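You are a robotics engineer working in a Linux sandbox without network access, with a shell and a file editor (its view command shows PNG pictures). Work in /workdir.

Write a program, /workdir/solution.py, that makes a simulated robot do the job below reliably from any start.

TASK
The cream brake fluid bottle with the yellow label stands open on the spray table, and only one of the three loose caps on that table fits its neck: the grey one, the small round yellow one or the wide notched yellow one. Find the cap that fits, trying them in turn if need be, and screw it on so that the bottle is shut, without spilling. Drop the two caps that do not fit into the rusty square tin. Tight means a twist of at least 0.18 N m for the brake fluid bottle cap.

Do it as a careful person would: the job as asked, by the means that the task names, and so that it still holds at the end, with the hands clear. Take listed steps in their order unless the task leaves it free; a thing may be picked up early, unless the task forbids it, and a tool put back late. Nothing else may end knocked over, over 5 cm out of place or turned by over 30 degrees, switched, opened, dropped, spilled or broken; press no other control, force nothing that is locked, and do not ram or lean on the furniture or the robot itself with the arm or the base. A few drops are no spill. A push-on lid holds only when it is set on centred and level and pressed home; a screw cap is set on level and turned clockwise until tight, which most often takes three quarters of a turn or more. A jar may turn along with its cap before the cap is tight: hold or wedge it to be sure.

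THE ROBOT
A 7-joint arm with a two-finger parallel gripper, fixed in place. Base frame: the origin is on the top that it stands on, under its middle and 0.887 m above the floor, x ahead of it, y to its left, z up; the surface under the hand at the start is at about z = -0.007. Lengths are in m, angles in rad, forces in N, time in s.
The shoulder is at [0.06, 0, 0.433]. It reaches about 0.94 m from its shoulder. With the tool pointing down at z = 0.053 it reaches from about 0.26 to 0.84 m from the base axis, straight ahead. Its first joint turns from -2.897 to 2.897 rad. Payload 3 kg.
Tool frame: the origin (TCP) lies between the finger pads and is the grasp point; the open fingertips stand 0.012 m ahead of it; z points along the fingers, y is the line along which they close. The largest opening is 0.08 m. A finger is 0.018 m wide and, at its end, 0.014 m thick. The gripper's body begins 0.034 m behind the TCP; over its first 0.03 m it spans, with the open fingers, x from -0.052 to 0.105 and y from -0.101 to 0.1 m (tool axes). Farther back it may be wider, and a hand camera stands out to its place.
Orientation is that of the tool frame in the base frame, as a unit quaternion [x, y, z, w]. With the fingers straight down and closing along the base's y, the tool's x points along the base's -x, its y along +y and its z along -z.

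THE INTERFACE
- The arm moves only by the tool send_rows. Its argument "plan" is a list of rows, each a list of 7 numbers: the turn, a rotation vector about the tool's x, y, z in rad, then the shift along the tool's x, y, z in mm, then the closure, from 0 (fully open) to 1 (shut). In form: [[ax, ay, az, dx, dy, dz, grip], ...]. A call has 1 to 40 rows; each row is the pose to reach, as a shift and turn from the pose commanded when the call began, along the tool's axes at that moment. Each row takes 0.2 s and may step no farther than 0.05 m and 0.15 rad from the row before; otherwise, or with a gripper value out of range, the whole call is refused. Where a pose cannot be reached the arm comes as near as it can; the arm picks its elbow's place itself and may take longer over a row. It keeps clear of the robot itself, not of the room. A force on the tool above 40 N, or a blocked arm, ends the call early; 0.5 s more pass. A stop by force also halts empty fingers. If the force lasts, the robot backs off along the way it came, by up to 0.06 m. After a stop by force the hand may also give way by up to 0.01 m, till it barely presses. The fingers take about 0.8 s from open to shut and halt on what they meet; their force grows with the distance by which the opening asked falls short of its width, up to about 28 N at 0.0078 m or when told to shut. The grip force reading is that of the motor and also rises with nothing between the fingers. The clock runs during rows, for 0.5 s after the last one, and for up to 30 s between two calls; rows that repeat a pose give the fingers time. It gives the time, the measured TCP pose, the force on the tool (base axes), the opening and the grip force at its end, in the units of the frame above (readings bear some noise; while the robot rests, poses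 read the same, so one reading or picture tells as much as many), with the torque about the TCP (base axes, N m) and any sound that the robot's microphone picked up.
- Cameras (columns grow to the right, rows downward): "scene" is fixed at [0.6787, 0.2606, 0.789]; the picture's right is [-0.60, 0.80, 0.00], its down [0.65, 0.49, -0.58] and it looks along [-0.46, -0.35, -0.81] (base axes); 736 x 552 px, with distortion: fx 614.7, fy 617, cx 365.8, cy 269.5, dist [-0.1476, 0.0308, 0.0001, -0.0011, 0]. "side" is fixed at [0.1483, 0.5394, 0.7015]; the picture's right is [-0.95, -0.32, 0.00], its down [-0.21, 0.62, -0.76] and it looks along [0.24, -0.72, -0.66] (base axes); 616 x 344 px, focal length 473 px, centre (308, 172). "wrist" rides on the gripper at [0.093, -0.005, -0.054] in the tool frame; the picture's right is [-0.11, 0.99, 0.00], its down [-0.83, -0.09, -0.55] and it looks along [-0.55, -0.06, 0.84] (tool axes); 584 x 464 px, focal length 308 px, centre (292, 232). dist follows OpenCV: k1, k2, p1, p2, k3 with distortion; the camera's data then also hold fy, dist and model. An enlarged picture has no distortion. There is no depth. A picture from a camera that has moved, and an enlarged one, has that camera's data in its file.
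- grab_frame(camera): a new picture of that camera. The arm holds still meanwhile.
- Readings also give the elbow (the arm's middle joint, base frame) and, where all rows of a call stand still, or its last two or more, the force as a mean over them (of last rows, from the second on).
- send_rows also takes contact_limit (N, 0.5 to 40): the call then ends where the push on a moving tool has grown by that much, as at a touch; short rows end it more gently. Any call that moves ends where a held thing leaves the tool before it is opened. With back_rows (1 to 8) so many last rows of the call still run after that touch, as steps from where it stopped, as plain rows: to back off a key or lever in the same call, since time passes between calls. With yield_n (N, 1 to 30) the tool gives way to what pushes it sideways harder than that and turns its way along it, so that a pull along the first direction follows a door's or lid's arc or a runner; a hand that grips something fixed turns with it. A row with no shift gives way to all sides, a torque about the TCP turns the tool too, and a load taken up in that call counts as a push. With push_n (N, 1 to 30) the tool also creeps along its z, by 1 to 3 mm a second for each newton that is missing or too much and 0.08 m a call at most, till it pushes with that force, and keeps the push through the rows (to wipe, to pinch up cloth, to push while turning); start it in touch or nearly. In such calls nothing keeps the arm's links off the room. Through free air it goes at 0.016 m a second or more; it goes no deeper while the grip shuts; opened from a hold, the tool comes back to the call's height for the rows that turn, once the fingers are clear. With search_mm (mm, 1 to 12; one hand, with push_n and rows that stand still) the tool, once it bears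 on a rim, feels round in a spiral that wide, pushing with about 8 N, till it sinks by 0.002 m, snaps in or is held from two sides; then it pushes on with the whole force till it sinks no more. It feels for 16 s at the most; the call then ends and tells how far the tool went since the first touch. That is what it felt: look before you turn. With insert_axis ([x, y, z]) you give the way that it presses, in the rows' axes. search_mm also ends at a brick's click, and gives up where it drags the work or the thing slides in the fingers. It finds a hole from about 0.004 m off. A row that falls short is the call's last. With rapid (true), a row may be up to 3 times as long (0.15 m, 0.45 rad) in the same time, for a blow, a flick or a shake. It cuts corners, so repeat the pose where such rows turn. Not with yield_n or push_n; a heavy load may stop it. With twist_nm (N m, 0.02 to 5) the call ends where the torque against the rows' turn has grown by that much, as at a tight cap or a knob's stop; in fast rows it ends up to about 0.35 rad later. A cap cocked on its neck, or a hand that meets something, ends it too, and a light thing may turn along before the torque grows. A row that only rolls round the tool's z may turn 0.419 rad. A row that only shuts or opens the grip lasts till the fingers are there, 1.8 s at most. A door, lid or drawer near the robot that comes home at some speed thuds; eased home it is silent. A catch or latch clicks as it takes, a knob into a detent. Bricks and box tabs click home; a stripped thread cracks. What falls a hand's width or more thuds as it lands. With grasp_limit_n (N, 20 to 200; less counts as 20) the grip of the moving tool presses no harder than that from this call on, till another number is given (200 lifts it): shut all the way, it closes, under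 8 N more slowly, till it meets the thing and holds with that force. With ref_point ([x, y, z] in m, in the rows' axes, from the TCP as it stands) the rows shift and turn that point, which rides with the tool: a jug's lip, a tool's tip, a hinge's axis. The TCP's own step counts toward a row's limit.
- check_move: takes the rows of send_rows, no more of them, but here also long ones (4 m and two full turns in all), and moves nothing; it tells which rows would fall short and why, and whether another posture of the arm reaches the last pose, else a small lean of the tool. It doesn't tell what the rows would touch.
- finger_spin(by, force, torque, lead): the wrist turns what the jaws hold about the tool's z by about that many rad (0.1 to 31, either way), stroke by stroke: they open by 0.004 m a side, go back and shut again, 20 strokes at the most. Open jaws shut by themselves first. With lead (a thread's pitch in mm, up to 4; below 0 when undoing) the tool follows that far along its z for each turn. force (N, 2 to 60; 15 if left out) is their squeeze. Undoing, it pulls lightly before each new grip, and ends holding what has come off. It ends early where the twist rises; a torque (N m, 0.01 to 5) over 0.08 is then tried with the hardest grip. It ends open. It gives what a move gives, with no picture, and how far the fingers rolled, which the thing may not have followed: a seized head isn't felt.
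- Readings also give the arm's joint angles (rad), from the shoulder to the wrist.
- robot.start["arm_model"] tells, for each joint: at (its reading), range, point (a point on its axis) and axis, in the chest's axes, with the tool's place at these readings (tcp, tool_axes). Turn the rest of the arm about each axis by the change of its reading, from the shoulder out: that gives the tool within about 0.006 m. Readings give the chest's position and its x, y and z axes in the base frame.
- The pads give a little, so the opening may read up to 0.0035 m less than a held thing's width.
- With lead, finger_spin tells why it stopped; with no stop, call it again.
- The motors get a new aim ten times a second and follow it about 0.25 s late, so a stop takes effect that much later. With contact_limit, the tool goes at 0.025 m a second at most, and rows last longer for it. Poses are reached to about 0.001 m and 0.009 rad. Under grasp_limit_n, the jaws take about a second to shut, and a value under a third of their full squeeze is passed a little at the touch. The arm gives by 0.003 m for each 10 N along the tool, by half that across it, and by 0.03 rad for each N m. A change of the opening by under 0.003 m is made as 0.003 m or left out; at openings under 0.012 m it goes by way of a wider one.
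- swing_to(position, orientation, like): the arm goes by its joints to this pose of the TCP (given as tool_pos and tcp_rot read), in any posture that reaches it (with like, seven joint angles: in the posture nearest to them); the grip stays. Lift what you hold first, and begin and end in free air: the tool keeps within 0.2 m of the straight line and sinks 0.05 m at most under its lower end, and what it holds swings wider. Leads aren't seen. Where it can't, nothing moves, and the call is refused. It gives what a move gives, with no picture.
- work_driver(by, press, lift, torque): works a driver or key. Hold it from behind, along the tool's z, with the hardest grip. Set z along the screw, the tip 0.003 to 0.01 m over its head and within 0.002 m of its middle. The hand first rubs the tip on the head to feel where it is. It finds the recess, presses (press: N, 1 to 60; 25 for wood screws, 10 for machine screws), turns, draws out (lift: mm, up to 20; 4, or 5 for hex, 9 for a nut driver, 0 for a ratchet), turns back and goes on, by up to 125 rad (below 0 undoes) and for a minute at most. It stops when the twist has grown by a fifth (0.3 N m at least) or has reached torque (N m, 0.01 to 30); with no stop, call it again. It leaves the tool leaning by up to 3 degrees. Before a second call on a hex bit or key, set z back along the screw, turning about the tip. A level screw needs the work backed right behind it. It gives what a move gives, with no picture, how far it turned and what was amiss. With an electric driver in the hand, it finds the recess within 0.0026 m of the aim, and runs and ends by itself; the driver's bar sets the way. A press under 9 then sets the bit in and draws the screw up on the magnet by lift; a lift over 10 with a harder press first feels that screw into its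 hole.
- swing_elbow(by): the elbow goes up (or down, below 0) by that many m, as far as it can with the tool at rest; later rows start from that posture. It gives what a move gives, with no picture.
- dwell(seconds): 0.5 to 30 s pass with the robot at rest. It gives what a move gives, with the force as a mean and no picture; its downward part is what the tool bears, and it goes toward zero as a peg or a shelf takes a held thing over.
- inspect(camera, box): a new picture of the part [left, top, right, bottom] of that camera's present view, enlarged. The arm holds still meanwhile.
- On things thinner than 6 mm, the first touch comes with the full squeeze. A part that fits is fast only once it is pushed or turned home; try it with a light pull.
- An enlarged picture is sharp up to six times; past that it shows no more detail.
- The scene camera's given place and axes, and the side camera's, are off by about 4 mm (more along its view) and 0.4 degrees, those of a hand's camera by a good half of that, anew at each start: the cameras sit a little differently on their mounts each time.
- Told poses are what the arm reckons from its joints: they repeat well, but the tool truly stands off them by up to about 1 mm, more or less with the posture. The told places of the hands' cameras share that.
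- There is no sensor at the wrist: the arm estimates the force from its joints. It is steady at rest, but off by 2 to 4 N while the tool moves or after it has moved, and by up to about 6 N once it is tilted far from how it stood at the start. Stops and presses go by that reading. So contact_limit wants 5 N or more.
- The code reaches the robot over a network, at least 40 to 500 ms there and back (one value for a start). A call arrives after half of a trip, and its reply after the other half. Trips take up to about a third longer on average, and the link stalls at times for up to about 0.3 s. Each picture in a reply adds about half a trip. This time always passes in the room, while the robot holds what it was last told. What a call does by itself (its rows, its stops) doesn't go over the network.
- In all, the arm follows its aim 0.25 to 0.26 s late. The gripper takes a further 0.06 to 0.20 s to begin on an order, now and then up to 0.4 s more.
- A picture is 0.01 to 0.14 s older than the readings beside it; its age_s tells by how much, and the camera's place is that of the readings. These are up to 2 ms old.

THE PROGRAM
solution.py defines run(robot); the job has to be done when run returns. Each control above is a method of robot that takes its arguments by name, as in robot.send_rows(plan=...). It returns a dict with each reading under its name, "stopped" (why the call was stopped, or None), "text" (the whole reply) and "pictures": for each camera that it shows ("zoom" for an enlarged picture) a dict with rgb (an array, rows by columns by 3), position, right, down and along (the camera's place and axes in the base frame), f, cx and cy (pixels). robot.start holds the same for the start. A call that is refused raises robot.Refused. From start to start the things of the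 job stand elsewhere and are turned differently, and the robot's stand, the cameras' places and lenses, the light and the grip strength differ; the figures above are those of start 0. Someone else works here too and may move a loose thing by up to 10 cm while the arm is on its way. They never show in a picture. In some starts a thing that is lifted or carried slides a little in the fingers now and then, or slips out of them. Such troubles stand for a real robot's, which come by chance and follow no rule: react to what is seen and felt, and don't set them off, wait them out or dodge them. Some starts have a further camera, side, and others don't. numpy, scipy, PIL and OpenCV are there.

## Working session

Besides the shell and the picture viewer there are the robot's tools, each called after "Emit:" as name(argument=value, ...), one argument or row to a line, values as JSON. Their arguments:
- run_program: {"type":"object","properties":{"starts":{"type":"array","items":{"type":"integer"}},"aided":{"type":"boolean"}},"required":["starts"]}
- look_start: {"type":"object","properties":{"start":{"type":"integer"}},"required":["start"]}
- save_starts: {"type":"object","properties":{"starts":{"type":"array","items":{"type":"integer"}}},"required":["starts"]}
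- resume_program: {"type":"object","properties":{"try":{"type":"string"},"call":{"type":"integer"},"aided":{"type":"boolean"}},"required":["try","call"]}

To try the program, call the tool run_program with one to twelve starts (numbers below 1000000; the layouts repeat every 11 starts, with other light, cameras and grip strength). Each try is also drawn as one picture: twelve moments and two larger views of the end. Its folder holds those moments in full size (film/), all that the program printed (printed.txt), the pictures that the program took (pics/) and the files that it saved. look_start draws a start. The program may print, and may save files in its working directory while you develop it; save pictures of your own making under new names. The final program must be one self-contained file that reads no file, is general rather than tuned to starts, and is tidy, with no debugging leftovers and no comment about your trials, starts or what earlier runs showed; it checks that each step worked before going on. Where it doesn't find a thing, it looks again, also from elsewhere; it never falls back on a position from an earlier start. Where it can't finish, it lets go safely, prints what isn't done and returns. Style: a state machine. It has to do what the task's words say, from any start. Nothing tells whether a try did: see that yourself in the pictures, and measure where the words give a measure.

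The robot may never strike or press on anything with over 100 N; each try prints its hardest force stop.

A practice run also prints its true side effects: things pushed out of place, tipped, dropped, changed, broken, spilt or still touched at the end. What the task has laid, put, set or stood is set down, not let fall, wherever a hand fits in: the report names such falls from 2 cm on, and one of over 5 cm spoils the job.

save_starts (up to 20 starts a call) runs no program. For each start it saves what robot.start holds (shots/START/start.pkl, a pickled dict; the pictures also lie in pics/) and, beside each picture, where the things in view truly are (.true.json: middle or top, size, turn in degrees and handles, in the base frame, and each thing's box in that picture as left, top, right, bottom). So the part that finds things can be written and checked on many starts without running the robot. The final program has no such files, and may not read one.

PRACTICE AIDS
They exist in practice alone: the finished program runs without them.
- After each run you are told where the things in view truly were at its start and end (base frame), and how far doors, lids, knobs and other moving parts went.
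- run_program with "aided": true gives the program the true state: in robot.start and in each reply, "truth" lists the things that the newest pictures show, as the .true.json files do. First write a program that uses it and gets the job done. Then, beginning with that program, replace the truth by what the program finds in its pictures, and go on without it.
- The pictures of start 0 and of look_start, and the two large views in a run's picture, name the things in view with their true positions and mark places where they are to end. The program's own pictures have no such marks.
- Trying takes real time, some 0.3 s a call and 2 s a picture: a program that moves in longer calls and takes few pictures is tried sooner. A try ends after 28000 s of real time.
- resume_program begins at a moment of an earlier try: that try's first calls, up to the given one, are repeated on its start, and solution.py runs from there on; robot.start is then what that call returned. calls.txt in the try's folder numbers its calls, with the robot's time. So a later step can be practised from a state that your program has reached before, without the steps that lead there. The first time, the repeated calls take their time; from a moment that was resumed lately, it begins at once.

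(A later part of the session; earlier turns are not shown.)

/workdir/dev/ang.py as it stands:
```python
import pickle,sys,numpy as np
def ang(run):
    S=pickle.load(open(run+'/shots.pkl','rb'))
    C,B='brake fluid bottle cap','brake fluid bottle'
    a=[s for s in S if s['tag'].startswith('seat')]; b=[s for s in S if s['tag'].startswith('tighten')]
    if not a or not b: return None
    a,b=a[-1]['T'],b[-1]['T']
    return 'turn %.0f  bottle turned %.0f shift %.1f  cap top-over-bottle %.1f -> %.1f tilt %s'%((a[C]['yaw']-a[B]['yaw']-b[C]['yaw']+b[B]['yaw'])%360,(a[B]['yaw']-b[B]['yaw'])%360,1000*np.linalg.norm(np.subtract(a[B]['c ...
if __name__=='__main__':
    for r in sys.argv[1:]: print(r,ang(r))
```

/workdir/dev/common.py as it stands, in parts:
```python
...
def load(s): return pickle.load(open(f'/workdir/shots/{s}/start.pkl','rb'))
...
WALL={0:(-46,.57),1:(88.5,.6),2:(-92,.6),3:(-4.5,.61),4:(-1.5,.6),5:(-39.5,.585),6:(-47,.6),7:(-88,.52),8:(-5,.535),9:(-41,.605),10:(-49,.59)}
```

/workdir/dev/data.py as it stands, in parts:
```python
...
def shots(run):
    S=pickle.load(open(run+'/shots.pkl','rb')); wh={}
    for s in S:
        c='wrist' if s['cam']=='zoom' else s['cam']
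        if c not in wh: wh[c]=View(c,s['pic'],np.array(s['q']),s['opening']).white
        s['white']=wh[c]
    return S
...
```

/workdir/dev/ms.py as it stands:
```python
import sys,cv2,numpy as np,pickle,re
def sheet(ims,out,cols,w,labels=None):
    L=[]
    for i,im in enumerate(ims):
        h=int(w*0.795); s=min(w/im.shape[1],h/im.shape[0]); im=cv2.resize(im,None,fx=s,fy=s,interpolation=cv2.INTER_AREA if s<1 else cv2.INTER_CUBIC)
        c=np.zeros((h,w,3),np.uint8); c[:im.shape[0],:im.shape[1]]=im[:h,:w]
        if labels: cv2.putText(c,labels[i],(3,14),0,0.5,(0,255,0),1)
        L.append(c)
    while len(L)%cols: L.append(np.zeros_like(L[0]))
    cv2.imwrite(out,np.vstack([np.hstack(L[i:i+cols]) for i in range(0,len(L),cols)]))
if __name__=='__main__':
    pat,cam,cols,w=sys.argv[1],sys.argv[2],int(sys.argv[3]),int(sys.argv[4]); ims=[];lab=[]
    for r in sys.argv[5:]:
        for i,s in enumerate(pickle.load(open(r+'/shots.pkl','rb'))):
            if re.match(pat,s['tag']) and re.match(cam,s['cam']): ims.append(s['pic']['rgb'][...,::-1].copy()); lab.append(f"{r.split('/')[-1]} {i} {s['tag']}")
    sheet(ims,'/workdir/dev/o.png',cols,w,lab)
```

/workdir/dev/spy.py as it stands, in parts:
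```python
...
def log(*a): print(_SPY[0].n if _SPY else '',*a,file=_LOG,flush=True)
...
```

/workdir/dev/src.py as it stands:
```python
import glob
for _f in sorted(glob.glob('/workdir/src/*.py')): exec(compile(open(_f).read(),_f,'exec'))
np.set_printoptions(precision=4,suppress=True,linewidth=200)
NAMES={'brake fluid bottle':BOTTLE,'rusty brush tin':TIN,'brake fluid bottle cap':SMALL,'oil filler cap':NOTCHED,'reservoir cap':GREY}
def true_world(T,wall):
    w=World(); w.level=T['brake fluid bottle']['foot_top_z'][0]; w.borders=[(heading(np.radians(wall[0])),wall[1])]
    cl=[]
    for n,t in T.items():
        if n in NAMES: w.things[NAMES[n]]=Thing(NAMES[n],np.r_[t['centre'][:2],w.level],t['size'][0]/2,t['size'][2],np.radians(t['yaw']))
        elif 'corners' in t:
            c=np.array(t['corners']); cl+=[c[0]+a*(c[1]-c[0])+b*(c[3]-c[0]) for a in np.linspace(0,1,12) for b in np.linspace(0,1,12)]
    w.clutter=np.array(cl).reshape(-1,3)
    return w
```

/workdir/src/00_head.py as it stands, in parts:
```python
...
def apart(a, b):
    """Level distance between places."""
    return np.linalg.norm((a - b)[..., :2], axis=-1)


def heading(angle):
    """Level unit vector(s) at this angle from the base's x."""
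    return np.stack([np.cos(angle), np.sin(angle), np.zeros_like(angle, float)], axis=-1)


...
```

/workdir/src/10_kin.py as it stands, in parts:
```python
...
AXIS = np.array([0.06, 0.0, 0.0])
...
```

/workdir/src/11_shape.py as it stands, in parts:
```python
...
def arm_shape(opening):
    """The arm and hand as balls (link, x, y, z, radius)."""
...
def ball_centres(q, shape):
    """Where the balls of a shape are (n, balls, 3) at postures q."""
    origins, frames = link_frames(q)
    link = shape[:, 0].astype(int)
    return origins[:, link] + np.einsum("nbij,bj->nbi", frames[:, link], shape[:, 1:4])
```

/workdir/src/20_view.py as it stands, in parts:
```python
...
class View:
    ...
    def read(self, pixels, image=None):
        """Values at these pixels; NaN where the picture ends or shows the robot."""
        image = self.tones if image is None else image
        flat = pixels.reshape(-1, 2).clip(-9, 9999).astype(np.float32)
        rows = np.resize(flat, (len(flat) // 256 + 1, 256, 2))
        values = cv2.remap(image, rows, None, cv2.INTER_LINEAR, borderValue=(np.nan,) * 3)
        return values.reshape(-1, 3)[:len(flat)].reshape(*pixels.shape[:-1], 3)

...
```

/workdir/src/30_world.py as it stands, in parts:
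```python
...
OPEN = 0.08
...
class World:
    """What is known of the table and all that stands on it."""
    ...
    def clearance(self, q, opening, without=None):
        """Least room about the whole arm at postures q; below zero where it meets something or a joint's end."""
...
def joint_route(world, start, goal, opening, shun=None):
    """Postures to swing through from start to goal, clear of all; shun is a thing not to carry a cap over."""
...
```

```bash
cd /workdir && python3 dev/ang.py runs/032*; grep -h twists runs/032*/log.txt | cut -c1-200; dev/lg 032_start28 | grep -v -E 'found|watch' | cut -c1-170 | head -64
```

```text
runs/032_start16 turn 269  bottle turned 11 shift 7.0  cap top-over-bottle 72.0 -> 69.0 tilt 0
runs/032_start19 turn 267  bottle turned 8 shift 7.3  cap top-over-bottle 73.0 -> 70.0 tilt 0
runs/032_start21 turn 263  bottle turned 30 shift 8.9  cap top-over-bottle 73.0 -> 70.0 tilt 0
runs/032_start22 turn 266  bottle turned 12 shift 3.2  cap top-over-bottle 73.0 -> 70.0 tilt 0
runs/032_start23 turn 262  bottle turned 22 shift 3.6  cap top-over-bottle 73.0 -> 70.0 tilt 0
runs/032_start24 turn 264  bottle turned 17 shift 4.1  cap top-over-bottle 73.0 -> 70.0 tilt 0
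runs/032_start25 turn 270  bottle turned 19 shift 1.4  cap top-over-bottle 72.0 -> 70.0 tilt 0
runs/032_start26 turn 267  bottle turned 6 shift 2.0  cap top-over-bottle 73.0 -> 70.0 tilt 0
runs/032_start28 turn 269  bottle turned 298 shift 24.7  cap top-over-bottle 73.0 -> 70.0 tilt 0
runs/032_start31 turn 266  bottle turned 9 shift 2.8  cap top-over-bottle 73.0 -> 70.0 tilt 0
runs/032_start7 turn 270  bottle turned 45 shift 3.2  cap top-over-bottle 72.0 -> 69.0 tilt 0
173 twists [0.05 0.16 0.28 0.2  0.26] idle -0.098 0.067
167 twists [0.05 0.17 0.28 0.34 0.27] idle 0.103 0.079
170 twists [-0.07  0.07  0.13  0.17  0.28  0.25  0.34] idle 0.033 0.042
176 twists [0.03 0.09 0.28 0.32 0.3 ] idle -0.030 0.054
163 twists [-0.05  0.08  0.14  0.24  0.3   0.36] idle 0.018 0.089
190 twists [0.07 0.14 0.23 0.24 0.26] idle 0.081 0.041
173 twists [0.06 0.09 0.12 0.23 0.29 0.25] idle 0.050 0.060
176 twists [0.14 0.2  0.28 0.3 ] idle 0.090 0.079
430 twists [ 0.09  0.16  0.17  0.16  0.08  0.15 -0.02 -0.01  0.07  0.18  0.06  0.11  0.19  0.3   0.2   0.37] idle -0.025 0.055
161 twists [-0.01  0.23  0.26  0.31  0.36] idle 0.041 0.069
159 twists [0.04 0.08 0.28 0.33 0.32] idle 0.065 0.091
253 twists [0.15 0.16 0.18 0.28 0.32] idle 0.102 0.074
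0 == survey small yellow cap t=0
10 == gauge small yellow cap t=16
16 confirm 1.00 <bottl [ 346.7 -146.     0.1   10.5  144.7    0. ]>
30 gauge 7.00 <bottl [ 340.3 -145.9   -1.9   11.3  141.9   -0. ]> [-2.2049  0.9767 -0.0963  0.129  -3.8652 -0.4342] 
30 == pick small yellow cap t=58
30 grasp 0.0 [0.     0.     0.0145] [-0.7617 -0.0226 -0.0051  2.8254 -0.0003  0.3388 -2.7299]
41 confirm 0.73 <small [ 324.5 -254.1   -3.3   16.5   13.6   -0. ]>
43 close_in 0.94 <small [ 324.7 -254.7   -3.    16.6   13.5   -0. ]> 
45 close_in 1.94 <small [ 324.4 -253.7   -4.2   16.7   13.4   -0. ]> 
47 close_in 2.92 <small [ 324.1 -252.9   -5.4   16.8   13.5   -0. ]> 
49    call 49 send_rows ["stopped in row 18 (touch)"] [0.3236, -0.2526, 0.0059]
49 touch False error -0.7 level -6.1 [-2.3 -0.2 -0.4]
52 closed 0.0331 [-0.08   -1.0828 14.4019]
55 == seat small yellow cap t=88
60 confirm 1.00 <bottl [ 340.  -145.5   -6.1   11.3  145.4    0. ]>
64 inhand 0.10 [-0.08   -0.     14.4019] [-0.01   -0.1225 14.2062]
67    call 67 send_rows ["stopped in row 15 (touch)"] [0.3405, -0.1448, 0.147]
69 inhand 0.26 [-0.08   -0.     14.2062] [-0.2042  0.0282 14.4163]
69 peck 0.78 <bottl [ 340.2 -145.7   -6.1   11.3  145.4    0. ]> [0. 0. 0.] at [ 0.0478 -0.9562  6.7041]
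69 == screw small yellow cap t=105
101 == tighten small yellow cap t=160
138    call 138 send_rows ['stopped in row 4: the force on the tool passed its limit at 46 N'] [0.3356, -0.1455, 0.1433]
140    call 140 send_rows ['stopped in row 4: the force on the tool passed its limit at 42 N'] [0.3347, -0.1453, 0.143]
179    call 179 send_rows ['stopped in row 3: the force on the tool passed its limit at 43 N'] [0.3316, -0.149, 0.1398]
196    call 196 send_rows ['stopped in row 3: the force on the tool passed its limit at 43 N'] [0.3341, -0.151, 0.1398]
203    call 203 send_rows ['stopped in row 3: the force on the tool passed its limit at 52 N'] [0.3345, -0.1518, 0.1395]
208    call 208 send_rows ['stopped in row 3: the force on the tool passed its limit at 49 N'] [0.3352, -0.153, 0.1395]
212    call 212 send_rows ['stopped in row 2: the force on the tool passed its limit at 50 N'] [0.3362, -0.1535, 0.1396]
218    call 218 send_rows ['stopped in row 2: the force on the tool passed its limit at 44 N'] [0.3371, -0.1536, 0.1396]
223    call 223 send_rows ['stopped in row 3: the force on the tool passed its limit at 42 N'] [0.3392, -0.1541, 0.1396]
228    call 228 send_rows ['stopped in row 3: the force on the tool passed its limit at 42 N'] [0.3416, -0.1528, 0.1394]
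234    call 234 send_rows ['stopped in row 3: the force on the tool passed its limit at 41 N'] [0.3439, -0.1519, 0.1374]
238    call 238 send_rows ['stopped in row 2: the force on the tool passed its limit at 42 N'] [0.3446, -0.1529, 0.1372]
263    call 263 send_rows ['stopped in row 3: the force on the tool passed its limit at 43 N'] [0.3442, -0.1536, 0.1429]
272    call 272 send_rows ['stopped in row 2: the force on the tool passed its limit at 46 N'] [0.3467, -0.1543, 0.1428]
273    call 273 send_rows ['stopped in row 4: the force on the tool passed its limit at 43 N'] [0.3472, -0.155, 0.1426]
283    call 283 send_rows ['stopped in row 2: the force on the tool passed its limit at 44 N'] [0.3495, -0.1558, 0.1425]
285 == note small yellow cap the hand lost its hold on the bottle's cap t=420
285 == recover small yellow cap t=420
293 == survey small yellow cap t=432
304 == take_hold small yellow cap t=448
310 close_in 1.00 <small [ 350.5 -157.   130.2   16.8   13.5   -0. ]> 
312 close_in 2.00 <small [ 349.9 -156.8  129.5   16.9   13.5   -0. ]> 
314 close_in 3.00 <small [ 350.3 -157.   129.9   16.8   13.4   -0. ]> 
316 closed 0.0333 [-0.1291 -0.0993 14.7777]
316 == tighten small yellow cap t=479
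378    call 378 send_rows ['stopped in row 2: the force on the tool passed its limit at 44 N'] [0.3495, -0.1607, 0.1376]
387    call 387 send_rows ['stopped in row 2: the force on the tool passed its limit at 50 N'] [0.3508, -0.1624, 0.1375]
427    call 427 send_rows ['stopped in row 2: the force on the tool passed its limit at 53 N'] [0.3499, -0.1671, 0.1375]
430 twists [ 0.09  0.16  0.17  0.16  0.08  0.15 -0.02 -0.01  0.07  0.18  0.06  0.11  0.19  0.3   0.2   0.37] idle -0.025 0.055
438 shut 1.00 <small [ 351.4 -166.7  128.6   16.8   13.5   -0. ]>
439 == pick notched yellow cap t=647
439 grasp 0.0 [0.     0.     0.0145] [ 0.119  -0.0452  0.1108  2.8563  0.0154  0.3303  0.2151]
449 confirm 0.94 <notch [359.9  69.7  -6.1  23.6  19.5  -0. ]>
451 closed 0.0509 [ 0.3488 -0.1757 14.5948]
452    call 452 send_rows ['stopped in row 3: the held thing left the tool; the commanded pose is now the measured one'] [0.3593, 0.07, 0.0685]
452 == note notched yellow cap the hand did not get where it was sent t=662
452 == recover notched yellow cap t=662
457 == survey notched yellow cap t=670
470 == pick notched yellow cap t=690
470 grasp 0.0 [0.     0.     0.0145] [ 0.4187 -0.0509 -0.1965  2.8628 -0.0308  0.3289  0.2517]
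481 confirm 0.84 <notch [359.8  70.7  -6.1  23.3  19.4   0. ]>
483 closed 0.0502 [ 0.6652  0.055  14.2662]
486 == drop notched yellow cap t=728
```

```bash
cd /workdir && for s in 22 23 31 7; do echo --- $s; dev/lg 032_start$s | grep -v -E 'found|watch' | grep -B3 note | cut -c1-170; done
```

```text
--- 22
0 == survey small yellow cap t=0
1    call 1 swing_to ['stopped: the force on the tool passed its limit at 40 N'] [0.3112, -0.3476, 0.3576]
1    swing off [-0.9689 -0.6951  0.0326  2.8533  0.0355  0.6333 -3.1669] [-0.929, -0.274, -0.021, 2.587, 0.01, 0.789, -1.45]
2 == note small yellow cap the arm was stopped on its way t=4
--
3 == survey small yellow cap t=6
4    call 4 swing_to ['stopped: the force on the tool passed its limit at 40 N'] [0.3166, -0.3252, 0.3655]
4    swing off [-1.0616 -0.6456  0.2231  2.7047  0.1931  1.0728 -2.2238] [-0.97, -0.297, 0.058, 2.566, 0.063, 0.909, -1.33]
5 == note small yellow cap the arm was stopped on its way t=9
--
202 == drop notched yellow cap t=338
209 confirm 0.69 <tin [490.4  32.9  -6.3  60.6 122.9  50.1]>
210    call 210 send_rows ['stopped in row 2: the held thing left the tool; the commanded pose is now the measured one'] [0.4899, 0.0335, 0.1663]
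210 == note notched yellow cap the hand did not get where it was sent t=347
210 == recover notched yellow cap t=347
214 == survey grey cap t=352
228 == note grey cap the arm has no free way t=378
--- 23
187 == drop notched yellow cap t=270
192 confirm 0.53 <tin [ 26.9 310.9  -1.9  59.9 125.2  47.4]>
194    call 194 send_rows ['stopped in row 3: the held thing left the tool; the commanded pose is now the measured one'] [0.0274, 0.3108, 0.1107]
194 == note notched yellow cap the hand did not get where it was sent t=279
--- 31
180 confirm 0.78 <notch [267.4  51.   -0.8  23.2  19.4  -0. ]>
182 closed 0.0509 [-0.1694  0.0449 14.5929]
184    call 184 send_rows ['stopped in row 4: the held thing left the tool; the commanded pose is now the measured one'] [0.3286, 0.0663, 0.1324]
184 == note notched yellow cap the hand did not get where it was sent t=324
--
245 == drop notched yellow cap t=448
248    call 248 swing_to ['stopped: the held thing left the tool; the commanded pose is now the measured one'] [0.4561, 0.2075, 0.2506]
248    swing off [ 0.7277 -0.0435 -0.2805  2.8254 -0.0343  0.3582 -0.8294] [1.052, 0.007, -0.564, 2.663, 0.148, 0.337, -0.857]
249 == note notched yellow cap the cap slipped out of the fingers t=457
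--- 7
67 == screw small yellow cap t=86
99 == tighten small yellow cap t=138
159 twists [0.04 0.08 0.28 0.33 0.32] idle 0.065 0.091
166 == note small yellow cap the hand did not get where it was sent t=215
--
274 confirm 0.90 <notch [293.3  35.2  -4.3  23.4  19.4  -0. ]>
276 closed 0.0509 [-0.3897  0.1671 14.0973]
278    call 278 send_rows ['stopped in row 8: the held thing left the tool; the commanded pose is now the measured one'] [0.4155, 0.0552, 0.1856]
278 == note notched yellow cap the hand did not get where it was sent t=361
```

```bash
cd /workdir && awk '$1>=131 && $1<=215' runs/032_start28/force.txt | sed 's/, / /g' | cut -c1-170
```

```text
131 [0.3361 -0.1459 0.1438] [-1.8 -0.7 0.9] None [0.17 0.08 -0.02] [0.0 0.0 0.03 0.0 0.0 0.0 0.334]
132 [0.336 -0.1459 0.1438] [-2.1 -0.7 0.9] None [0.19 -0.02 0.09] [0.0 0.0 0.03 0.0 0.0 0.0 0.334]
133 [0.3363 -0.146 0.1437] [-1.9 -2.7 -0.6] None [0.27 -0.2 -0.19] [0.0 0.0 -0.75 0.0 0.0 0.0 0.334]
134 [0.3359 -0.1449 0.1454] [-1.4 -2.3 -0.8] None [0.34 -0.08 -0.13] [-0.002 0.002 -0.0 -0.568 -0.578 -1.586 0.334]
135 [0.3358 -0.1448 0.1452] [-1.2 -2.4 -0.5] [-1.36 -2.18 -0.49] [0.33 -0.08 -0.13] [0.0 0.0 0.0 0.0 0.0 0.0 1.0]
136 [0.3364 -0.1451 0.1452] [-4.1 0.0 11.6] [-4.56 -0.14 13.4] [0.12 -0.11 -0.08] [-0.001 0.003 -0.0 -0.035 0.192 5.023 1.0]
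137 [0.3359 -0.1452 0.1438] [-8.6 3.5 30.0] [-4.0 2.33 18.91] [0.16 -0.13 -0.15] [-0.0 -0.003 0.0 -0.339 0.1 2.939 1.0]
138 [0.3356 -0.1455 0.1433] [-2.3 -1.2 -1.7] [-6.36 2.61 22.69] [0.16 0.07 -0.12] [-0.001 -0.004 0.0 -0.347 -0.09 2.112 1.0]
139 [0.3359 -0.1455 0.1433] [-5.7 -0.5 17.5] [-3.56 -1.17 6.07] [0.64 0.24 -0.19] [0.001 0.004 0.0 -0.502 -0.067 1.549 1.0]
140 [0.3347 -0.1453 0.143] [-1.4 -3.6 -1.6] [-5.27 0.47 17.0] [0.45 -0.01 -0.08] [0.0 0.0 0.03 -0.235 0.154 4.039 1.0]
141 [0.3348 -0.1453 0.1429] [-4.4 -1.3 8.8] [-4.4 -1.29 6.29] [0.45 0.12 -0.17] [-0.001 -0.004 0.03 -0.403 0.081 2.398 1.0]
142 [0.3351 -0.1457 0.1429] [-7.5 2.6 22.4] [-6.66 1.78 17.8] [0.46 -0.14 -0.16] [0.001 -0.004 0.03 -0.309 0.19 4.005 1.0]
143 [0.3344 -0.1448 0.1411] [-1.8 0.5 8.2] [-6.07 2.5 24.32] [0.09 -0.21 0.02] [0.001 -0.003 0.03 -0.525 0.04 2.278 1.0]
144 [0.3345 -0.1449 0.1402] [-3.9 3.0 21.9] [-4.47 3.24 22.28] [0.06 0.09 0.17] [-0.002 -0.002 0.03 -0.497 -0.005 1.3 1.0]
145 [0.3346 -0.145 0.1402] [-6.0 4.8 28.0] [-5.73 4.32 27.3] [0.12 -0.03 0.14] [-0.001 -0.003 0.03 -0.41 -0.09 1.606 1.0]
146 [0.3346 -0.145 0.1401] [-4.3 1.7 26.6] [-4.1 1.7 26.54] [0.12 0.12 0.04] [0.0 0.0 0.03 -0.526 -0.115 0.855 1.0]
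147 [0.3346 -0.145 0.1401] [-5.7 2.7 33.1] [-5.7 2.49 32.09] [0.07 0.14 0.0] [0.0 0.0 0.03 -0.332 0.024 0.969 1.0]
148 [0.3346 -0.145 0.1401] [-6.1 3.1 34.0] [-5.9 2.98 33.31] [0.08 0.0 0.0] [0.0 0.0 0.03 -0.465 0.038 0.136 1.0]
149 [0.3346 -0.145 0.1401] [-1.7 2.5 31.7] [-1.71 2.47 31.74] [0.04 0.15 0.12] [0.001 -0.0 0.03 -0.495 0.028 -0.047 1.0]
150 [0.3346 -0.145 0.14] [-4.0 -0.1 32.3] [-4.12 -0.21 32.33] [-0.05 0.2 0.19] [0.001 -0.002 0.03 -0.207 -0.091 0.188 1.0]
151 [0.3346 -0.145 0.14] [-2.1 3.8 32.5] [-2.06 3.81 32.43] [0.08 -0.09 0.14] [-0.0 -0.001 0.03 -0.25 0.183 0.1 1.0]
152 [0.3346 -0.1453 0.14] [-0.8 0.4 31.6] [-0.66 0.21 31.47] [-0.1 -0.11 0.08] [0.001 -0.002 0.03 -0.29 -0.147 0.085 1.0]
153 [0.3346 -0.1453 0.14] [-1.3 0.9 31.7] [-1.25 0.72 31.82] [0.13 -0.28 0.1] [-0.001 0.0 0.03 -0.049 0.017 0.229 1.0]
154 [0.3345 -0.1454 0.1399] [-1.2 -1.2 32.0] [-1.17 -1.32 32.03] [0.13 0.03 0.15] [0.002 0.001 0.03 -0.107 0.016 0.177 1.0]
155 [0.3343 -0.1451 0.1399] [-2.6 -3.0 32.4] [-2.6 -3.07 32.34] [0.31 0.05 0.05] [-0.002 -0.001 0.03 -0.004 0.133 0.145 1.0]
156 [0.3342 -0.1452 0.1399] [0.6 -2.7 32.0] [0.65 -2.85 31.94] [0.37 0.13 0.02] [0.001 -0.002 0.03 0.007 0.302 0.099 1.0]
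157 [0.3342 -0.1452 0.1399] [-0.9 -1.6 34.8] [-0.95 -1.65 34.75] [0.32 -0.03 0.05] [-0.001 -0.001 0.03 0.182 0.122 0.159 1.0]
158 [0.3343 -0.1455 0.1397] [0.8 -1.8 31.9] [0.86 -2.04 31.91] [0.15 0.25 0.07] [0.002 0.001 0.03 0.036 0.139 -0.262 1.0]
159 [0.334 -0.1456 0.1397] [0.2 -3.2 32.6] [-0.05 -3.14 33.02] [0.3 0.27 0.09] [-0.001 0.001 0.03 0.156 0.058 0.163 1.0]
160 [0.334 -0.1462 0.1399] [-1.4 -3.0 33.7] [-1.39 -3.26 33.57] [0.54 0.17 0.13] [0.001 0.001 0.03 0.174 0.159 -0.003 1.0]
161 [0.334 -0.1462 0.1398] [-1.3 -2.7 34.1] [-1.28 -2.59 34.02] [0.68 0.04 0.14] [0.0 0.0 0.03 0.122 0.236 -0.086 1.0]
162 [0.3339 -0.1464 0.1398] [-1.5 -5.9 34.5] [-1.52 -5.61 34.98] [0.74 0.1 0.12] [0.0 0.0 0.03 0.094 0.195 -0.153 1.0]
163 [0.3341 -0.1467 0.1398] [0.5 -2.9 34.7] [0.41 -3.01 34.49] [0.45 0.03 0.13] [-0.001 -0.001 0.03 0.275 0.339 -0.297 1.0]
164 [0.3341 -0.1469 0.1398] [0.3 -1.6 35.2] [0.25 -1.58 34.96] [0.6 -0.08 0.17] [-0.001 0.002 0.03 0.203 0.102 -0.224 1.0]
165 [0.3338 -0.1472 0.1398] [-0.2 -1.8 31.7] [-0.13 -1.75 31.85] [0.7 -0.11 0.09] [0.0 0.0 0.03 0.11 0.048 -0.294 1.0]
166 [0.3337 -0.1471 0.1398] [-2.3 -3.4 33.1] [-2.4 -3.26 33.36] [0.44 -0.03 0.06] [0.002 0.001 0.03 0.108 0.076 0.173 1.0]
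167 [0.3332 -0.1473 0.1396] [-2.0 -3.7 32.0] [-1.97 -3.47 32.18] [0.52 -0.08 0.18] [-0.001 0.001 0.03 0.124 0.277 -0.055 1.0]
168 [0.333 -0.1477 0.1396] [-1.2 -2.0 32.2] [-1.04 -2.0 32.16] [0.3 0.03 0.23] [0.001 -0.001 0.03 0.163 0.251 0.124 1.0]
169 [0.3332 -0.1477 0.1396] [-2.7 -3.6 35.7] [-2.78 -3.61 35.82] [0.21 0.05 0.22] [0.0 -0.002 0.03 0.101 0.135 0.126 1.0]
170 [0.3332 -0.148 0.1397] [-1.3 -0.8 30.8] [-1.41 -0.89 30.99] [0.41 -0.02 0.3] [-0.002 0.003 0.03 0.159 0.301 -0.424 1.0]
171 [0.3329 -0.1484 0.1397] [-1.3 -1.7 31.2] [-1.36 -1.55 31.27] [0.49 -0.01 0.19] [0.001 -0.001 0.03 0.021 0.123 0.302 1.0]
172 [0.3328 -0.1483 0.1396] [-3.5 -2.4 34.8] [-3.56 -2.57 34.85] [0.44 -0.01 0.31] [0.0 0.0 0.03 0.073 0.136 0.26 1.0]
173 [0.3325 -0.1484 0.1396] [0.6 -1.6 31.5] [0.56 -1.5 31.71] [0.35 0.16 0.1] [0.0 0.0 0.03 0.096 0.315 -0.278 1.0]
174 [0.3324 -0.1482 0.1396] [-3.2 -3.3 35.1] [-3.15 -3.09 35.52] [0.47 -0.01 0.19] [-0.001 0.001 0.03 0.12 -0.006 0.193 1.0]
175 [0.3322 -0.1487 0.1396] [1.1 -2.3 31.8] [1.12 -2.52 31.45] [0.41 0.21 0.05] [0.0 -0.002 0.03 0.161 0.29 -0.377 1.0]
176 [0.3323 -0.1489 0.1396] [1.8 -1.4 31.9] [1.45 -1.68 31.8] [0.38 0.09 0.05] [-0.001 0.001 0.03 0.204 -0.036 0.232 1.0]
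177 [0.3322 -0.1487 0.1396] [-3.2 -3.2 35.0] [-3.09 -3.22 34.88] [0.53 0.04 0.11] [-0.001 0.001 0.03 0.146 -0.08 0.18 1.0]
178 [0.3321 -0.1491 0.1397] [0.1 -0.5 30.8] [-0.1 -0.46 31.01] [0.43 -0.12 0.06] [0.0 -0.002 0.03 0.197 0.271 -0.281 1.0]
179 [0.3316 -0.149 0.1398] [-1.8 -0.1 1.0] [-1.95 -2.05 38.79] [0.05 -0.14 -0.03] [0.002 0.0 0.03 0.033 0.012 0.299 1.0]
180 [0.3316 -0.1489 0.1401] [-1.7 -1.9 -0.8] [-1.77 -1.8 -0.81] [0.19 -0.06 -0.15] [0.001 0.001 0.03 0.133 0.165 -0.868 1.0]
181 [0.3325 -0.1492 0.1397] [-3.0 -0.5 13.7] [-2.97 -0.48 14.33] [0.38 0.23 -0.01] [-0.001 -0.001 0.03 0.114 0.152 5.071 1.0]
182 [0.3325 -0.1497 0.1396] [-1.4 -1.3 23.2] [-1.43 -1.42 23.1] [0.4 0.3 0.11] [-0.001 -0.001 0.03 0.017 0.228 2.8 1.0]
183 [0.3332 -0.1503 0.1395] [-1.6 -1.2 30.1] [-1.64 -1.11 29.67] [0.23 0.31 0.25] [-0.003 -0.001 0.03 0.099 0.118 1.485 1.0]
184 [0.3333 -0.1504 0.1395] [-2.6 -0.4 28.2] [-2.62 -0.54 28.24] [0.3 0.13 0.21] [-0.002 -0.0 0.03 0.082 0.125 0.499 1.0]
185 [0.3336 -0.1505 0.1395] [-3.2 1.0 31.6] [-3.07 0.49 31.96] [0.24 0.11 0.15] [-0.001 -0.001 0.03 0.043 0.197 0.714 1.0]
186 [0.3334 -0.1508 0.1395] [-1.6 -3.2 33.0] [-1.16 -3.18 32.7] [0.14 0.29 0.15] [-0.002 0.0 0.03 -0.026 0.232 0.155 1.0]
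187 [0.3335 -0.1506 0.1395] [-4.0 0.6 31.3] [-3.5 0.18 31.41] [0.21 0.13 0.21] [-0.002 0.0 0.03 0.244 0.069 0.045 1.0]
188 [0.3332 -0.151 0.1397] [1.4 -0.1 32.1] [1.33 -0.17 32.37] [0.21 0.46 0.17] [-0.0 -0.002 0.03 0.014 0.262 0.239 1.0]
189 [0.3334 -0.1508 0.1397] [-0.3 -1.0 30.4] [-0.34 -1.03 30.35] [0.1 0.3 0.21] [-0.002 0.0 0.03 -0.001 -0.1 0.095 1.0]
190 [0.3333 -0.1509 0.1397] [2.0 0.2 33.1] [1.77 0.17 33.31] [0.17 0.48 0.33] [0.0 0.002 0.03 0.081 0.012 0.397 1.0]
191 [0.3334 -0.1511 0.1397] [1.0 0.9 33.5] [0.91 0.96 33.77] [0.11 0.32 0.31] [-0.002 0.0 0.03 -0.038 -0.128 -0.046 1.0]
192 [0.3335 -0.1508 0.1397] [-1.6 0.4 33.7] [-1.7 0.38 33.6] [-0.08 0.24 0.25] [0.0 0.0 0.03 -0.085 -0.051 -0.116 1.0]
193 [0.3334 -0.1509 0.1397] [0.1 1.2 34.8] [0.0 1.09 35.03] [0.04 0.36 0.1] [0.001 0.001 0.03 0.004 0.131 -0.09 1.0]
194 [0.3335 -0.1506 0.1397] [-1.1 0.3 31.7] [-1.14 0.46 31.62] [-0.07 0.18 0.07] [-0.001 -0.001 0.03 -0.078 0.022 -0.305 1.0]
195 [0.3335 -0.1508 0.1397] [-0.5 1.7 31.0] [-0.44 1.77 30.9] [-0.14 0.09 0.03] [-0.0 -0.002 0.03 -0.006 0.092 0.207 1.0]
196 [0.3341 -0.151 0.1398] [0.6 -2.0 -0.3] [3.64 -0.88 24.94] [0.25 0.19 -0.05] [0.002 -0.0 0.03 -0.114 0.075 0.315 1.0]
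197 [0.3338 -0.1514 0.1397] [-0.1 -1.9 4.0] [-0.06 -2.1 4.18] [0.42 0.25 -0.08] [-0.003 0.002 0.03 -0.034 -0.274 1.21 1.0]
198 [0.334 -0.1517 0.1394] [-0.7 -3.2 24.4] [-0.73 -3.22 24.34] [0.47 0.45 0.1] [-0.001 -0.001 0.03 0.142 -0.049 4.323 1.0]
199 [0.3343 -0.1516 0.1394] [-2.8 -2.3 25.4] [-3.05 -2.29 25.69] [0.22 0.06 0.11] [-0.003 -0.0 0.03 0.242 -0.043 1.299 1.0]
200 [0.3343 -0.1518 0.1394] [0.7 -0.4 31.2] [0.75 -0.28 31.35] [0.22 0.33 0.06] [0.002 -0.0 0.03 0.254 0.128 1.097 1.0]
201 [0.3345 -0.1519 0.1394] [-0.9 -0.7 33.4] [-0.75 -0.74 33.32] [0.2 0.29 0.15] [-0.001 0.002 0.03 -0.005 -0.058 0.698 1.0]
202 [0.3345 -0.1521 0.1394] [-0.3 -0.9 32.2] [-0.32 -0.73 32.16] [0.47 0.29 0.22] [-0.001 0.001 0.03 0.077 0.023 0.402 1.0]
203 [0.3345 -0.1518 0.1395] [-2.2 -0.3 3.0] [-2.12 0.73 39.11] [0.11 0.12 0.01] [0.0 0.0 0.03 0.059 -0.007 0.576 1.0]
204 [0.3343 -0.1517 0.1394] [-1.9 -0.9 -0.4] [-1.72 -1.33 -0.45] [0.18 -0.11 0.08] [0.001 0.001 0.03 0.038 0.164 -0.466 1.0]
205 [0.335 -0.1521 0.1396] [-2.6 1.3 19.5] [-2.86 1.57 20.24] [0.06 0.01 0.13] [0.0 0.0 0.03 0.155 0.051 5.467 1.0]
206 [0.335 -0.1523 0.1396] [-2.7 0.9 30.8] [-2.41 1.0 30.62] [0.26 0.08 0.29] [-0.001 0.001 0.03 0.033 0.245 2.364 1.0]
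207 [0.3353 -0.1528 0.1395] [-2.7 1.2 31.1] [-2.5 0.87 30.89] [0.07 0.06 0.13] [-0.003 0.0 0.03 0.049 0.193 0.806 1.0]
208 [0.3352 -0.153 0.1395] [-3.5 0.1 2.9] [-8.49 3.19 42.16] [0.04 -0.01 -0.01] [-0.001 0.003 0.03 0.069 0.188 0.766 1.0]
209 [0.3347 -0.1522 0.1402] [-1.4 0.3 -0.5] [-1.48 0.3 -0.56] [0.07 0.09 -0.15] [-0.001 0.001 0.03 0.229 0.639 -0.925 1.0]
210 [0.3356 -0.1523 0.1398] [-3.4 1.0 20.1] [-3.66 0.66 20.07] [0.2 0.11 -0.01] [-0.002 0.001 0.03 0.064 0.112 5.484 1.0]
211 [0.3358 -0.1527 0.1398] [-4.5 3.0 25.7] [-4.12 2.68 25.47] [0.24 -0.03 0.07] [-0.002 0.002 0.03 0.16 0.242 2.388 1.0]
212 [0.3362 -0.1535 0.1396] [-1.4 -1.9 -0.5] None [0.39 -0.05 -0.12] [-0.001 0.001 0.03 0.08 0.362 1.579 1.0]
213 [0.3363 -0.1535 0.1396] [-3.3 -3.1 26.6] [-3.32 -2.88 27.09] [0.42 0.17 0.21] [-0.003 0.003 0.03 0.201 -0.009 5.474 1.0]
214 [0.3364 -0.1534 0.1396] [-0.4 0.0 30.2] [-0.33 0.22 30.01] [0.48 0.24 0.2] [-0.003 0.003 0.03 0.336 0.014 1.335 1.0]
215 [0.3369 -0.1538 0.1396] [-3.8 -0.2 29.2] [-3.84 0.27 30.18] [0.39 -0.09 0.24] [-0.003 0.003 0.03 0.012 0.032 0.898 1.0]
```

```bash
cd /workdir && awk '$1>=156 && $1<=168' runs/032_start7/force.txt | sed 's/, / /g' | cut -c1-170; grep lookout runs/032_start22/log.txt | sed -E 's/\[[-0-9. ]+\]//' | head -12; for r in runs/032*; do grep lookout $r/log.txt | sed -E 's/\[[-0-9. ]+\]//' | head -3 | tr '\n' ' '; echo $r; done
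```

```text
156 [0.4467 -0.2857 0.1449] [0.9 2.3 32.6] [0.97 2.21 32.57] [0.03 -0.13 0.38] [0.001 -0.0 0.03 0.054 0.047 -0.333 1.0]
157 [0.4466 -0.2858 0.1449] [0.0 0.7 32.6] [-0.05 0.91 32.46] [0.07 -0.2 0.42] [0.001 0.001 0.03 -0.067 0.168 0.065 1.0]
158 [0.4465 -0.2856 0.1448] [-1.1 -0.5 31.1] [-1.18 -0.22 31.26] [-0.09 -0.16 0.38] [0.0 0.001 0.03 0.008 0.068 0.081 1.0]
159 [0.4465 -0.2855 0.1448] [-1.9 0.3 34.3] [-1.86 0.14 34.19] [0.08 -0.17 0.4] [-0.0 -0.004 0.03 0.085 -0.025 0.262 1.0]
160 [0.446 -0.2856 0.1451] [2.5 -2.5 21.7] [2.59 -2.57 21.69] [0.13 0.04 0.13] [-0.0 -0.004 0.0 0.17 -0.009 -5.128 1.0]
161 [0.4456 -0.2853 0.1451] [2.1 -2.3 15.4] [2.14 -2.11 15.35] [0.08 -0.13 0.1] [-0.001 -0.001 0.0 -0.212 -0.172 -3.254 1.0]
162 [0.4452 -0.2844 0.1449] [1.4 -2.0 8.4] [1.24 -1.91 8.31] [-0.09 -0.27 0.09] [-0.001 0.0 -0.0 -0.18 -0.14 -2.302 1.0]
163 [0.4449 -0.2842 0.1449] [0.7 -1.9 6.9] [0.77 -1.91 6.76] [0.11 -0.18 0.0] [0.003 -0.002 -0.0 -0.108 -0.125 -1.247 1.0]
164 [0.4449 -0.2843 0.1448] [-1.4 -1.1 -0.1] [-1.26 -0.92 -0.02] [0.26 -0.2 0.07] [0.0 0.0 0.0 0.0 0.0 0.0 0.0]
165 [0.4449 -0.2843 0.1449] [-1.2 -1.0 -0.2] [-1.29 -0.97 -0.05] [0.27 -0.2 0.07] [0.0 0.0 0.0 0.0 0.0 0.0 0.0]
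166 [0.4425 -0.2829 0.1805] [-1.8 0.4 -0.7] None [0.08 -0.31 0.03] [-0.0 -0.004 0.0 0.16 -0.011 -40.0 0.0]
0 lookout -54.0  [(-48, 0.565), (42, 0.675), (-138, 0.345)]
3 lookout -39.0  [(-48, 0.565), (42, 0.675), (-138, 0.345)]
6 lookout -68.0  [(-48, 0.565), (42, 0.675), (-138, 0.345)]
9 lookout -104.0  [(-48, 0.565), (42, 0.675), (-138, 0.345)]
11 lookout -32.0  [(-48, 0.565), (42, 0.675), (-138, 0.345)]
17 lookout 4.0  [(-45, 0.575), (45, 0.675), (-135, 0.355)]
21 lookout 40.0  [(-45, 0.575), (45, 0.675), (-135, 0.355)]
23 lookout 76.0  [(-45, 0.575), (45, 0.675), (-135, 0.355)]
216 lookout 4.0  [(-45, 0.575), (45, 0.685), (-135, 0.355)]
220 lookout -32.0  [(-45, 0.575), (45, 0.685), (-135, 0.355)]
224 lookout 40.0  [(-45, 0.575), (45, 0.685), (-135, 0.355)]
228 lookout -68.0  [(-45, 0.575), (45, 0.685), (-135, 0.365)]
0 lookout -33.0  [(-40, 0.585)] 4 lookout -69.0  [(-39, 0.595), (-128, 0.325)] 6 lookout 3.0  [(-40, 0.585), (-130, 0.315)] runs/032_start16
0 lookout 106.0  [(-5, 0.535), (-95, 0.285)] 4 lookout 70.0  [(-5, 0.535), (-95, 0.285)] 6 lookout 34.0  [(-5, 0.535), (-95, 0.285)] runs/032_start19
0 lookout 33.0  [(-49, 0.595), (41, 0.725)] 3 lookout -3.0  [(-49, 0.595), (41, 0.725)] 5 lookout 69.0  [(-49, 0.595), (41, 0.725)] runs/032_start21
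0 lookout -54.0  [(-48, 0.565), (42, 0.675), (-138, 0.345)] 3 lookout -39.0  [(-48, 0.565), (42, 0.675), (-138, 0.345)] 6 lookout -68.0  [(-48, 0.565), (42, 0.675), (-138, 0.345)] runs/032_start22
0 lookout 6.0  [(88, 0.595), (-2, 0.695)] 2 lookout 42.0  [(88, 0.595), (-2, 0.695)] 4 lookout 78.0  [(88, 0.595), (-2, 0.695)] runs/032_start23
0 lookout -88.0  [(-91, 0.605)] 2 lookout -52.0  [(-93, 0.595)] 4 lookout -16.0  [(-93, 0.595)] runs/032_start24
0 lookout -23.0  [(-5, 0.605), (-95, 0.335)] 4 lookout -59.0  [(-5, 0.605), (-95, 0.335)] 8 lookout 13.0  [(-5, 0.605), (-95, 0.335)] runs/032_start25
0 lookout 71.0  [(-1, 0.595)] 3 lookout 35.0  [(-1, 0.595)] 5 lookout 107.0  [(-1, 0.595)] runs/032_start26
0 lookout 20.0  [(-49, 0.585)] 3 lookout -16.0  [(-49, 0.585)] 5 lookout 56.0  [(-49, 0.585)] runs/032_start28
0 lookout 43.0  [(-41, 0.605), (-131, 0.305)] 3 lookout 7.0  [(-41, 0.605), (-131, 0.305)] 5 lookout 79.0  [(-41, 0.605), (49, 0.715), (-131, 0.315)] runs/032_start31
0 lookout -20.0  [(-89, 0.515)] 2 lookout -56.0  [(-89, 0.515)] 4 lookout 16.0  [(-89, 0.515)] runs/032_start7
```

```bash
cd /workdir && cat > dev/q4.py <<'E'
from data import *
from common import load
q0=np.array(load(22)['joint angles']); print(q0,load(22)['tool_pos'])
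w=World(); w.borders=[(heading(np.radians(-48.)),0.565)]
g=np.array([-0.9689,-0.6951,0.0326,2.8533,0.0355,0.6333,-3.1669])
r=joint_route(w,q0,g,OPEN); print(r)
print(w.clearance(np.linspace(q0,g,21),OPEN))
for qs in ([-0.929, -0.274, -0.021, 2.587, 0.01, 0.789, -1.45],[-0.97, -0.297, 0.058, 2.566, 0.063, 0.909, -1.33]):
    qs=np.array(qs)
    print((qs-q0)/(g-q0), w.clearance(qs,OPEN))
    sh=arm_shape(OPEN); c=ball_centres(qs,sh)[0]; d=c@heading(np.radians(-46.))+sh[:,4]
    for i in np.argsort(-d)[:40:4]: print(sh[i],c[i],d[i])
E
python3 dev/q4.py; head -5 runs/032_start22/calls.txt; ls runs/032_start22/film; cd dev; python3 ms.py 'start' '.*' 3 600 ../runs/032_start22
```

```text
[-0.937 -0.178 -0.002  2.515  0.     0.805 -0.939] [0.3239, -0.3612, 0.3449]
[array([-0.9689, -0.6951,  0.0326,  2.8533,  0.0355,  0.6333, -3.1669])]
[-0.0705 -0.0688 -0.0662 -0.0662 -0.0665 -0.0638 -0.0612 -0.059  -0.0545 -0.0489 -0.0439 -0.0368 -0.028  -0.0183 -0.0076 -0.0076 -0.0081 -0.0074 -0.0055 -0.0025  0.0017]
[-0.2508  0.1857 -0.5491  0.2128  0.2817  0.0932  0.2294] [-0.0599]
[ 6.    -0.008 -0.092 -0.045  0.012] [ 0.3598 -0.4239  0.406 ] 0.56689676461826
[ 6.     0.01  -0.092 -0.063  0.012] [ 0.3434 -0.432   0.4236] 0.5612918720563701
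[ 6.     0.018 -0.072 -0.125  0.02 ] [ 0.3248 -0.4167  0.4847] 0.5453498680862261
[ 6.      0.008  -0.0613 -0.045   0.012 ] [ 0.3312 -0.4045  0.4045] 0.5330729055914473
[ 6.    -0.008 -0.046 -0.045  0.012] [ 0.3381 -0.3834  0.4042] 0.522650430947006
[ 6.     0.007 -0.051  0.009  0.003] [ 0.329  -0.3963  0.3502] 0.5166173099791024
[ 6.    -0.007 -0.043 -0.003  0.003] [ 0.3372 -0.3823  0.3622] 0.5122159431610322
[ 6.     0.     0.    -0.135  0.047] [ 0.3062 -0.3445  0.4923] 0.5075519386019338
[ 6.      0.008  -0.0307 -0.045   0.012 ] [ 0.3167 -0.3775  0.4034] 0.5035753498106113
[ 6.    -0.036  0.    -0.063  0.02 ] [ 0.3403 -0.3292  0.421 ] 0.49323732654604563
[ 1.0345  0.2301  1.7341  0.1508  1.7746 -0.6057  0.1755] [-0.0514]
[ 6.    -0.01  -0.092 -0.063  0.012] [ 0.36   -0.4095  0.4246] 0.5566263365414611
[ 6.     0.008 -0.092 -0.045  0.012] [ 0.3433 -0.4152  0.4062] 0.5491605649182989
[ 6.      0.008  -0.0767 -0.045   0.012 ] [ 0.3377 -0.4009  0.4069] 0.5350034774409136
[ 6.      0.008  -0.0613 -0.045   0.012 ] [ 0.3321 -0.3867  0.4076] 0.5208463899635285
[ 6.      0.     -0.0525 -0.012   0.01  ] [ 0.3364 -0.374   0.3752] 0.5126971230892247
[ 6.     0.008 -0.046 -0.045  0.012] [ 0.3265 -0.3724  0.4082] 0.5066893024861432
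[ 6.     0.    -0.026 -0.083  0.025] [ 0.3264 -0.3528  0.4472] 0.5055014185114669
[ 6.    -0.027 -0.015 -0.12   0.018] [ 0.3473 -0.3344  0.4852] 0.49986382502129884
[ 6.     0.007 -0.043 -0.003  0.003] [ 0.3265 -0.3673  0.3664] 0.4939585443721898
[ 6.    -0.051 -0.015 -0.045  0.002] [ 0.37   -0.322   0.4108] 0.4906509739755791
1 2.7 s swing_to
2 4.2 s swing_to
3 5.8 s send_rows
4 8.0 s swing_to
5 9.4 s swing_to
00_0s.png
01_23s.png
02_78s.png
03_126s.png
04_153s.png
05_189s.png
06_236s.png
07_292s.png
08_345s.png
09_394s.png
10_443s.png
11_494s.png
```

View /workdir/dev/o.png

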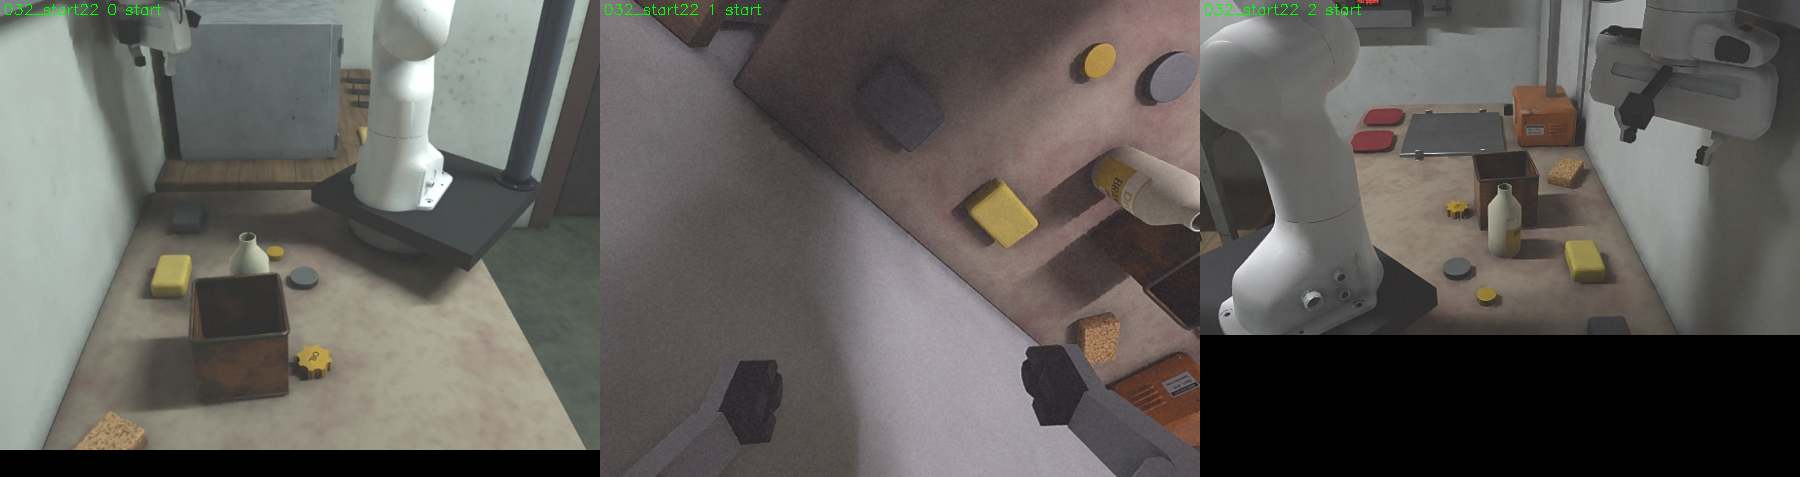

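```bash
cd /workdir && cat > dev/q5.py <<'E'
from data import *
from common import load,WALL
o=[]
for s in range(60):
    d=load(s); q=np.array(d['joint angles']); p=np.array(d['tool_pos']); A=Rotation.from_quat(d['tcp_rot']).as_matrix()
    a,dist=WALL[s%11]; sh=arm_shape(OPEN); c=ball_centres(q,sh)[0]; g=dist-(c@heading(np.radians(a*1.))+sh[:,4]).max()
    o.append((s,apart(p,AXIS),p[2],np.degrees(np.arctan2(*(p-AXIS)[1::-1])),np.degrees(np.arctan2(*(p-AXIS)[1::-1]))-a,np.degrees(np.arccos(-A[2,2])),g,q[2]))
o=np.array(o); print(o.min(0),o.max(0)); print(o[np.argsort(o[:,6])][:8]); print(o[np.argsort(o[:,4])][[0,1,2,3,-3,-2,-1]])
import re
for r in sorted(glob.glob('/workdir/runs/03[012]*')):
    S=pickle.load(open(r+'/shots.pkl','rb')); L=open(r+'/log.txt').read().split('\n')
    out=[]
    for i,l in enumerate(L):
        if ' closed ' in l and 'notch' in L[i-1]:
            n=int(l.split()[0]); s=[s for s in S if s['n']<n][-1]; A=Rotation.from_quat(s['rot']).as_matrix(); t=s['T']['oil filler cap']
            nxt=' '.join(L[i+1:i+9]); s2=[s for s in S if s['n']>n][0]; A2=Rotation.from_quat(s2['rot']).as_matrix()
            z=(1000*(np.array(s2['T']['oil filler cap']['centre'])-s2['place'])@A2)[2] if s2['tag'].startswith('drop') else np.nan
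            out.append('ang %.0f open %s z %.0f %s'%((t['yaw']-np.degrees(np.arctan2(A[1,0],A[0,0])))%45,l.split()[2],z,'SLIP' if 'left the tool' in nxt else 'ok'))
    ih=[re.findall(r'([-\d.]+) *\]',l) for l in L if 'inhand' in l][:1]
    print(r[-11:],out,'small slid %.1f'%(float(ih[0][1])-float(ih[0][0])) if ih else '')
E
python3 dev/q5.py
```

```text
[  0.       0.3331   0.3314 -91.1676 -82.175    0.       0.0002  -0.829 ] [ 59.       0.5227   0.4452 105.838  110.838    0.2292   0.4295   1.038 ]
[[ 22.       0.4473   0.3449 -53.8474  -7.8474   0.       0.0002  -0.002 ]
 [ 49.       0.4371   0.3351 -39.0672   0.4328   0.       0.0222  -0.012 ]
 [ 16.       0.4338   0.3448 -33.2066   6.2934   0.       0.0275  -0.829 ]
 [ 11.       0.4151   0.4046 -38.9767   7.0233   0.1146   0.0315  -0.627 ]
 [ 52.       0.4289   0.4255  21.1986  26.1986   0.       0.0346   0.026 ]
 [ 17.       0.4371   0.4159 -39.1778   7.8222   0.       0.04    -0.744 ]
 [ 56.       0.4483   0.3474  87.8396  -0.6604   0.       0.0428   0.424 ]
 [ 55.       0.4293   0.3714 -23.9977  22.0023   0.1146   0.0448  -0.529 ]]
[[ 23.       0.4157   0.4322   6.325  -82.175    0.1146   0.4238   0.028 ]
 [ 45.       0.4256   0.3532   7.9283 -80.5717   0.       0.4128   0.035 ]
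 [ 12.       0.4327   0.3333  30.3937 -58.1063   0.1621   0.2624   0.035 ]
 [  1.       0.3683   0.4192  67.0343 -21.4657   0.       0.149    0.017 ]
 [ 40.       0.426    0.3512   9.7719  97.7719   0.1146   0.3873   0.038 ]
 [ 41.       0.4818   0.3731  96.4347 101.4347   0.1146   0.3603   0.852 ]
 [ 19.       0.4983   0.3804 105.838  110.838    0.1146   0.3616   1.038 ]]
030_start12 ['ang 12 open 0.0495 z 5 ok'] small slid 0.1
030_start13 ['ang 42 open 0.0515 z 5 ok'] small slid -0.2
/031_start0 ['ang 10 open 0.0502 z 5 ok'] small slid 0.2
031_start14 ['ang 44 open 0.0511 z 5 ok'] small slid 0.0
031_start15 ['ang 3 open 0.0505 z 6 ok'] small slid -0.1
031_start16 [] small slid 2.1
031_start17 ['ang 22 open 0.0508 z 5 ok'] small slid 0.3
031_start19 ['ang 34 open 0.0511 z 5 ok'] small slid -0.3
031_start20 ['ang 29 open 0.052 z 5 ok'] small slid 0.6
031_start21 [] 
/031_start7 ['ang 7 open 0.0506 z nan SLIP', 'ang 14 open 0.0496 z 12 SLIP'] small slid 1.6
032_start16 ['ang 26 open 0.0511 z 6 ok'] small slid 1.4
032_start19 ['ang 34 open 0.0511 z 5 ok'] small slid 0.4
032_start21 ['ang 43 open 0.0509 z 5 ok'] small slid 0.2
032_start22 ['ang 10 open 0.05 z 6 SLIP'] small slid 0.2
032_start23 ['ang 12 open 0.0494 z 5 SLIP'] small slid 0.3
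032_start24 ['ang 42 open 0.0513 z 5 ok'] small slid -0.1
032_start25 ['ang 36 open 0.0512 z 5 ok'] small slid 0.0
032_start26 ['ang 3 open 0.0504 z 5 ok'] small slid 0.4
032_start28 ['ang 22 open 0.0509 z nan SLIP', 'ang 16 open 0.0502 z 7 ok'] small slid -0.2
032_start31 ['ang 29 open 0.0509 z nan SLIP', 'ang 15 open 0.0505 z nan SLIP', 'ang 21 open 0.0513 z 4 ok'] small slid 0.1
/032_start7 ['ang 44 open 0.0509 z nan SLIP', 'ang 41 open 0.0509 z 6 ok'] small slid 3.0
```

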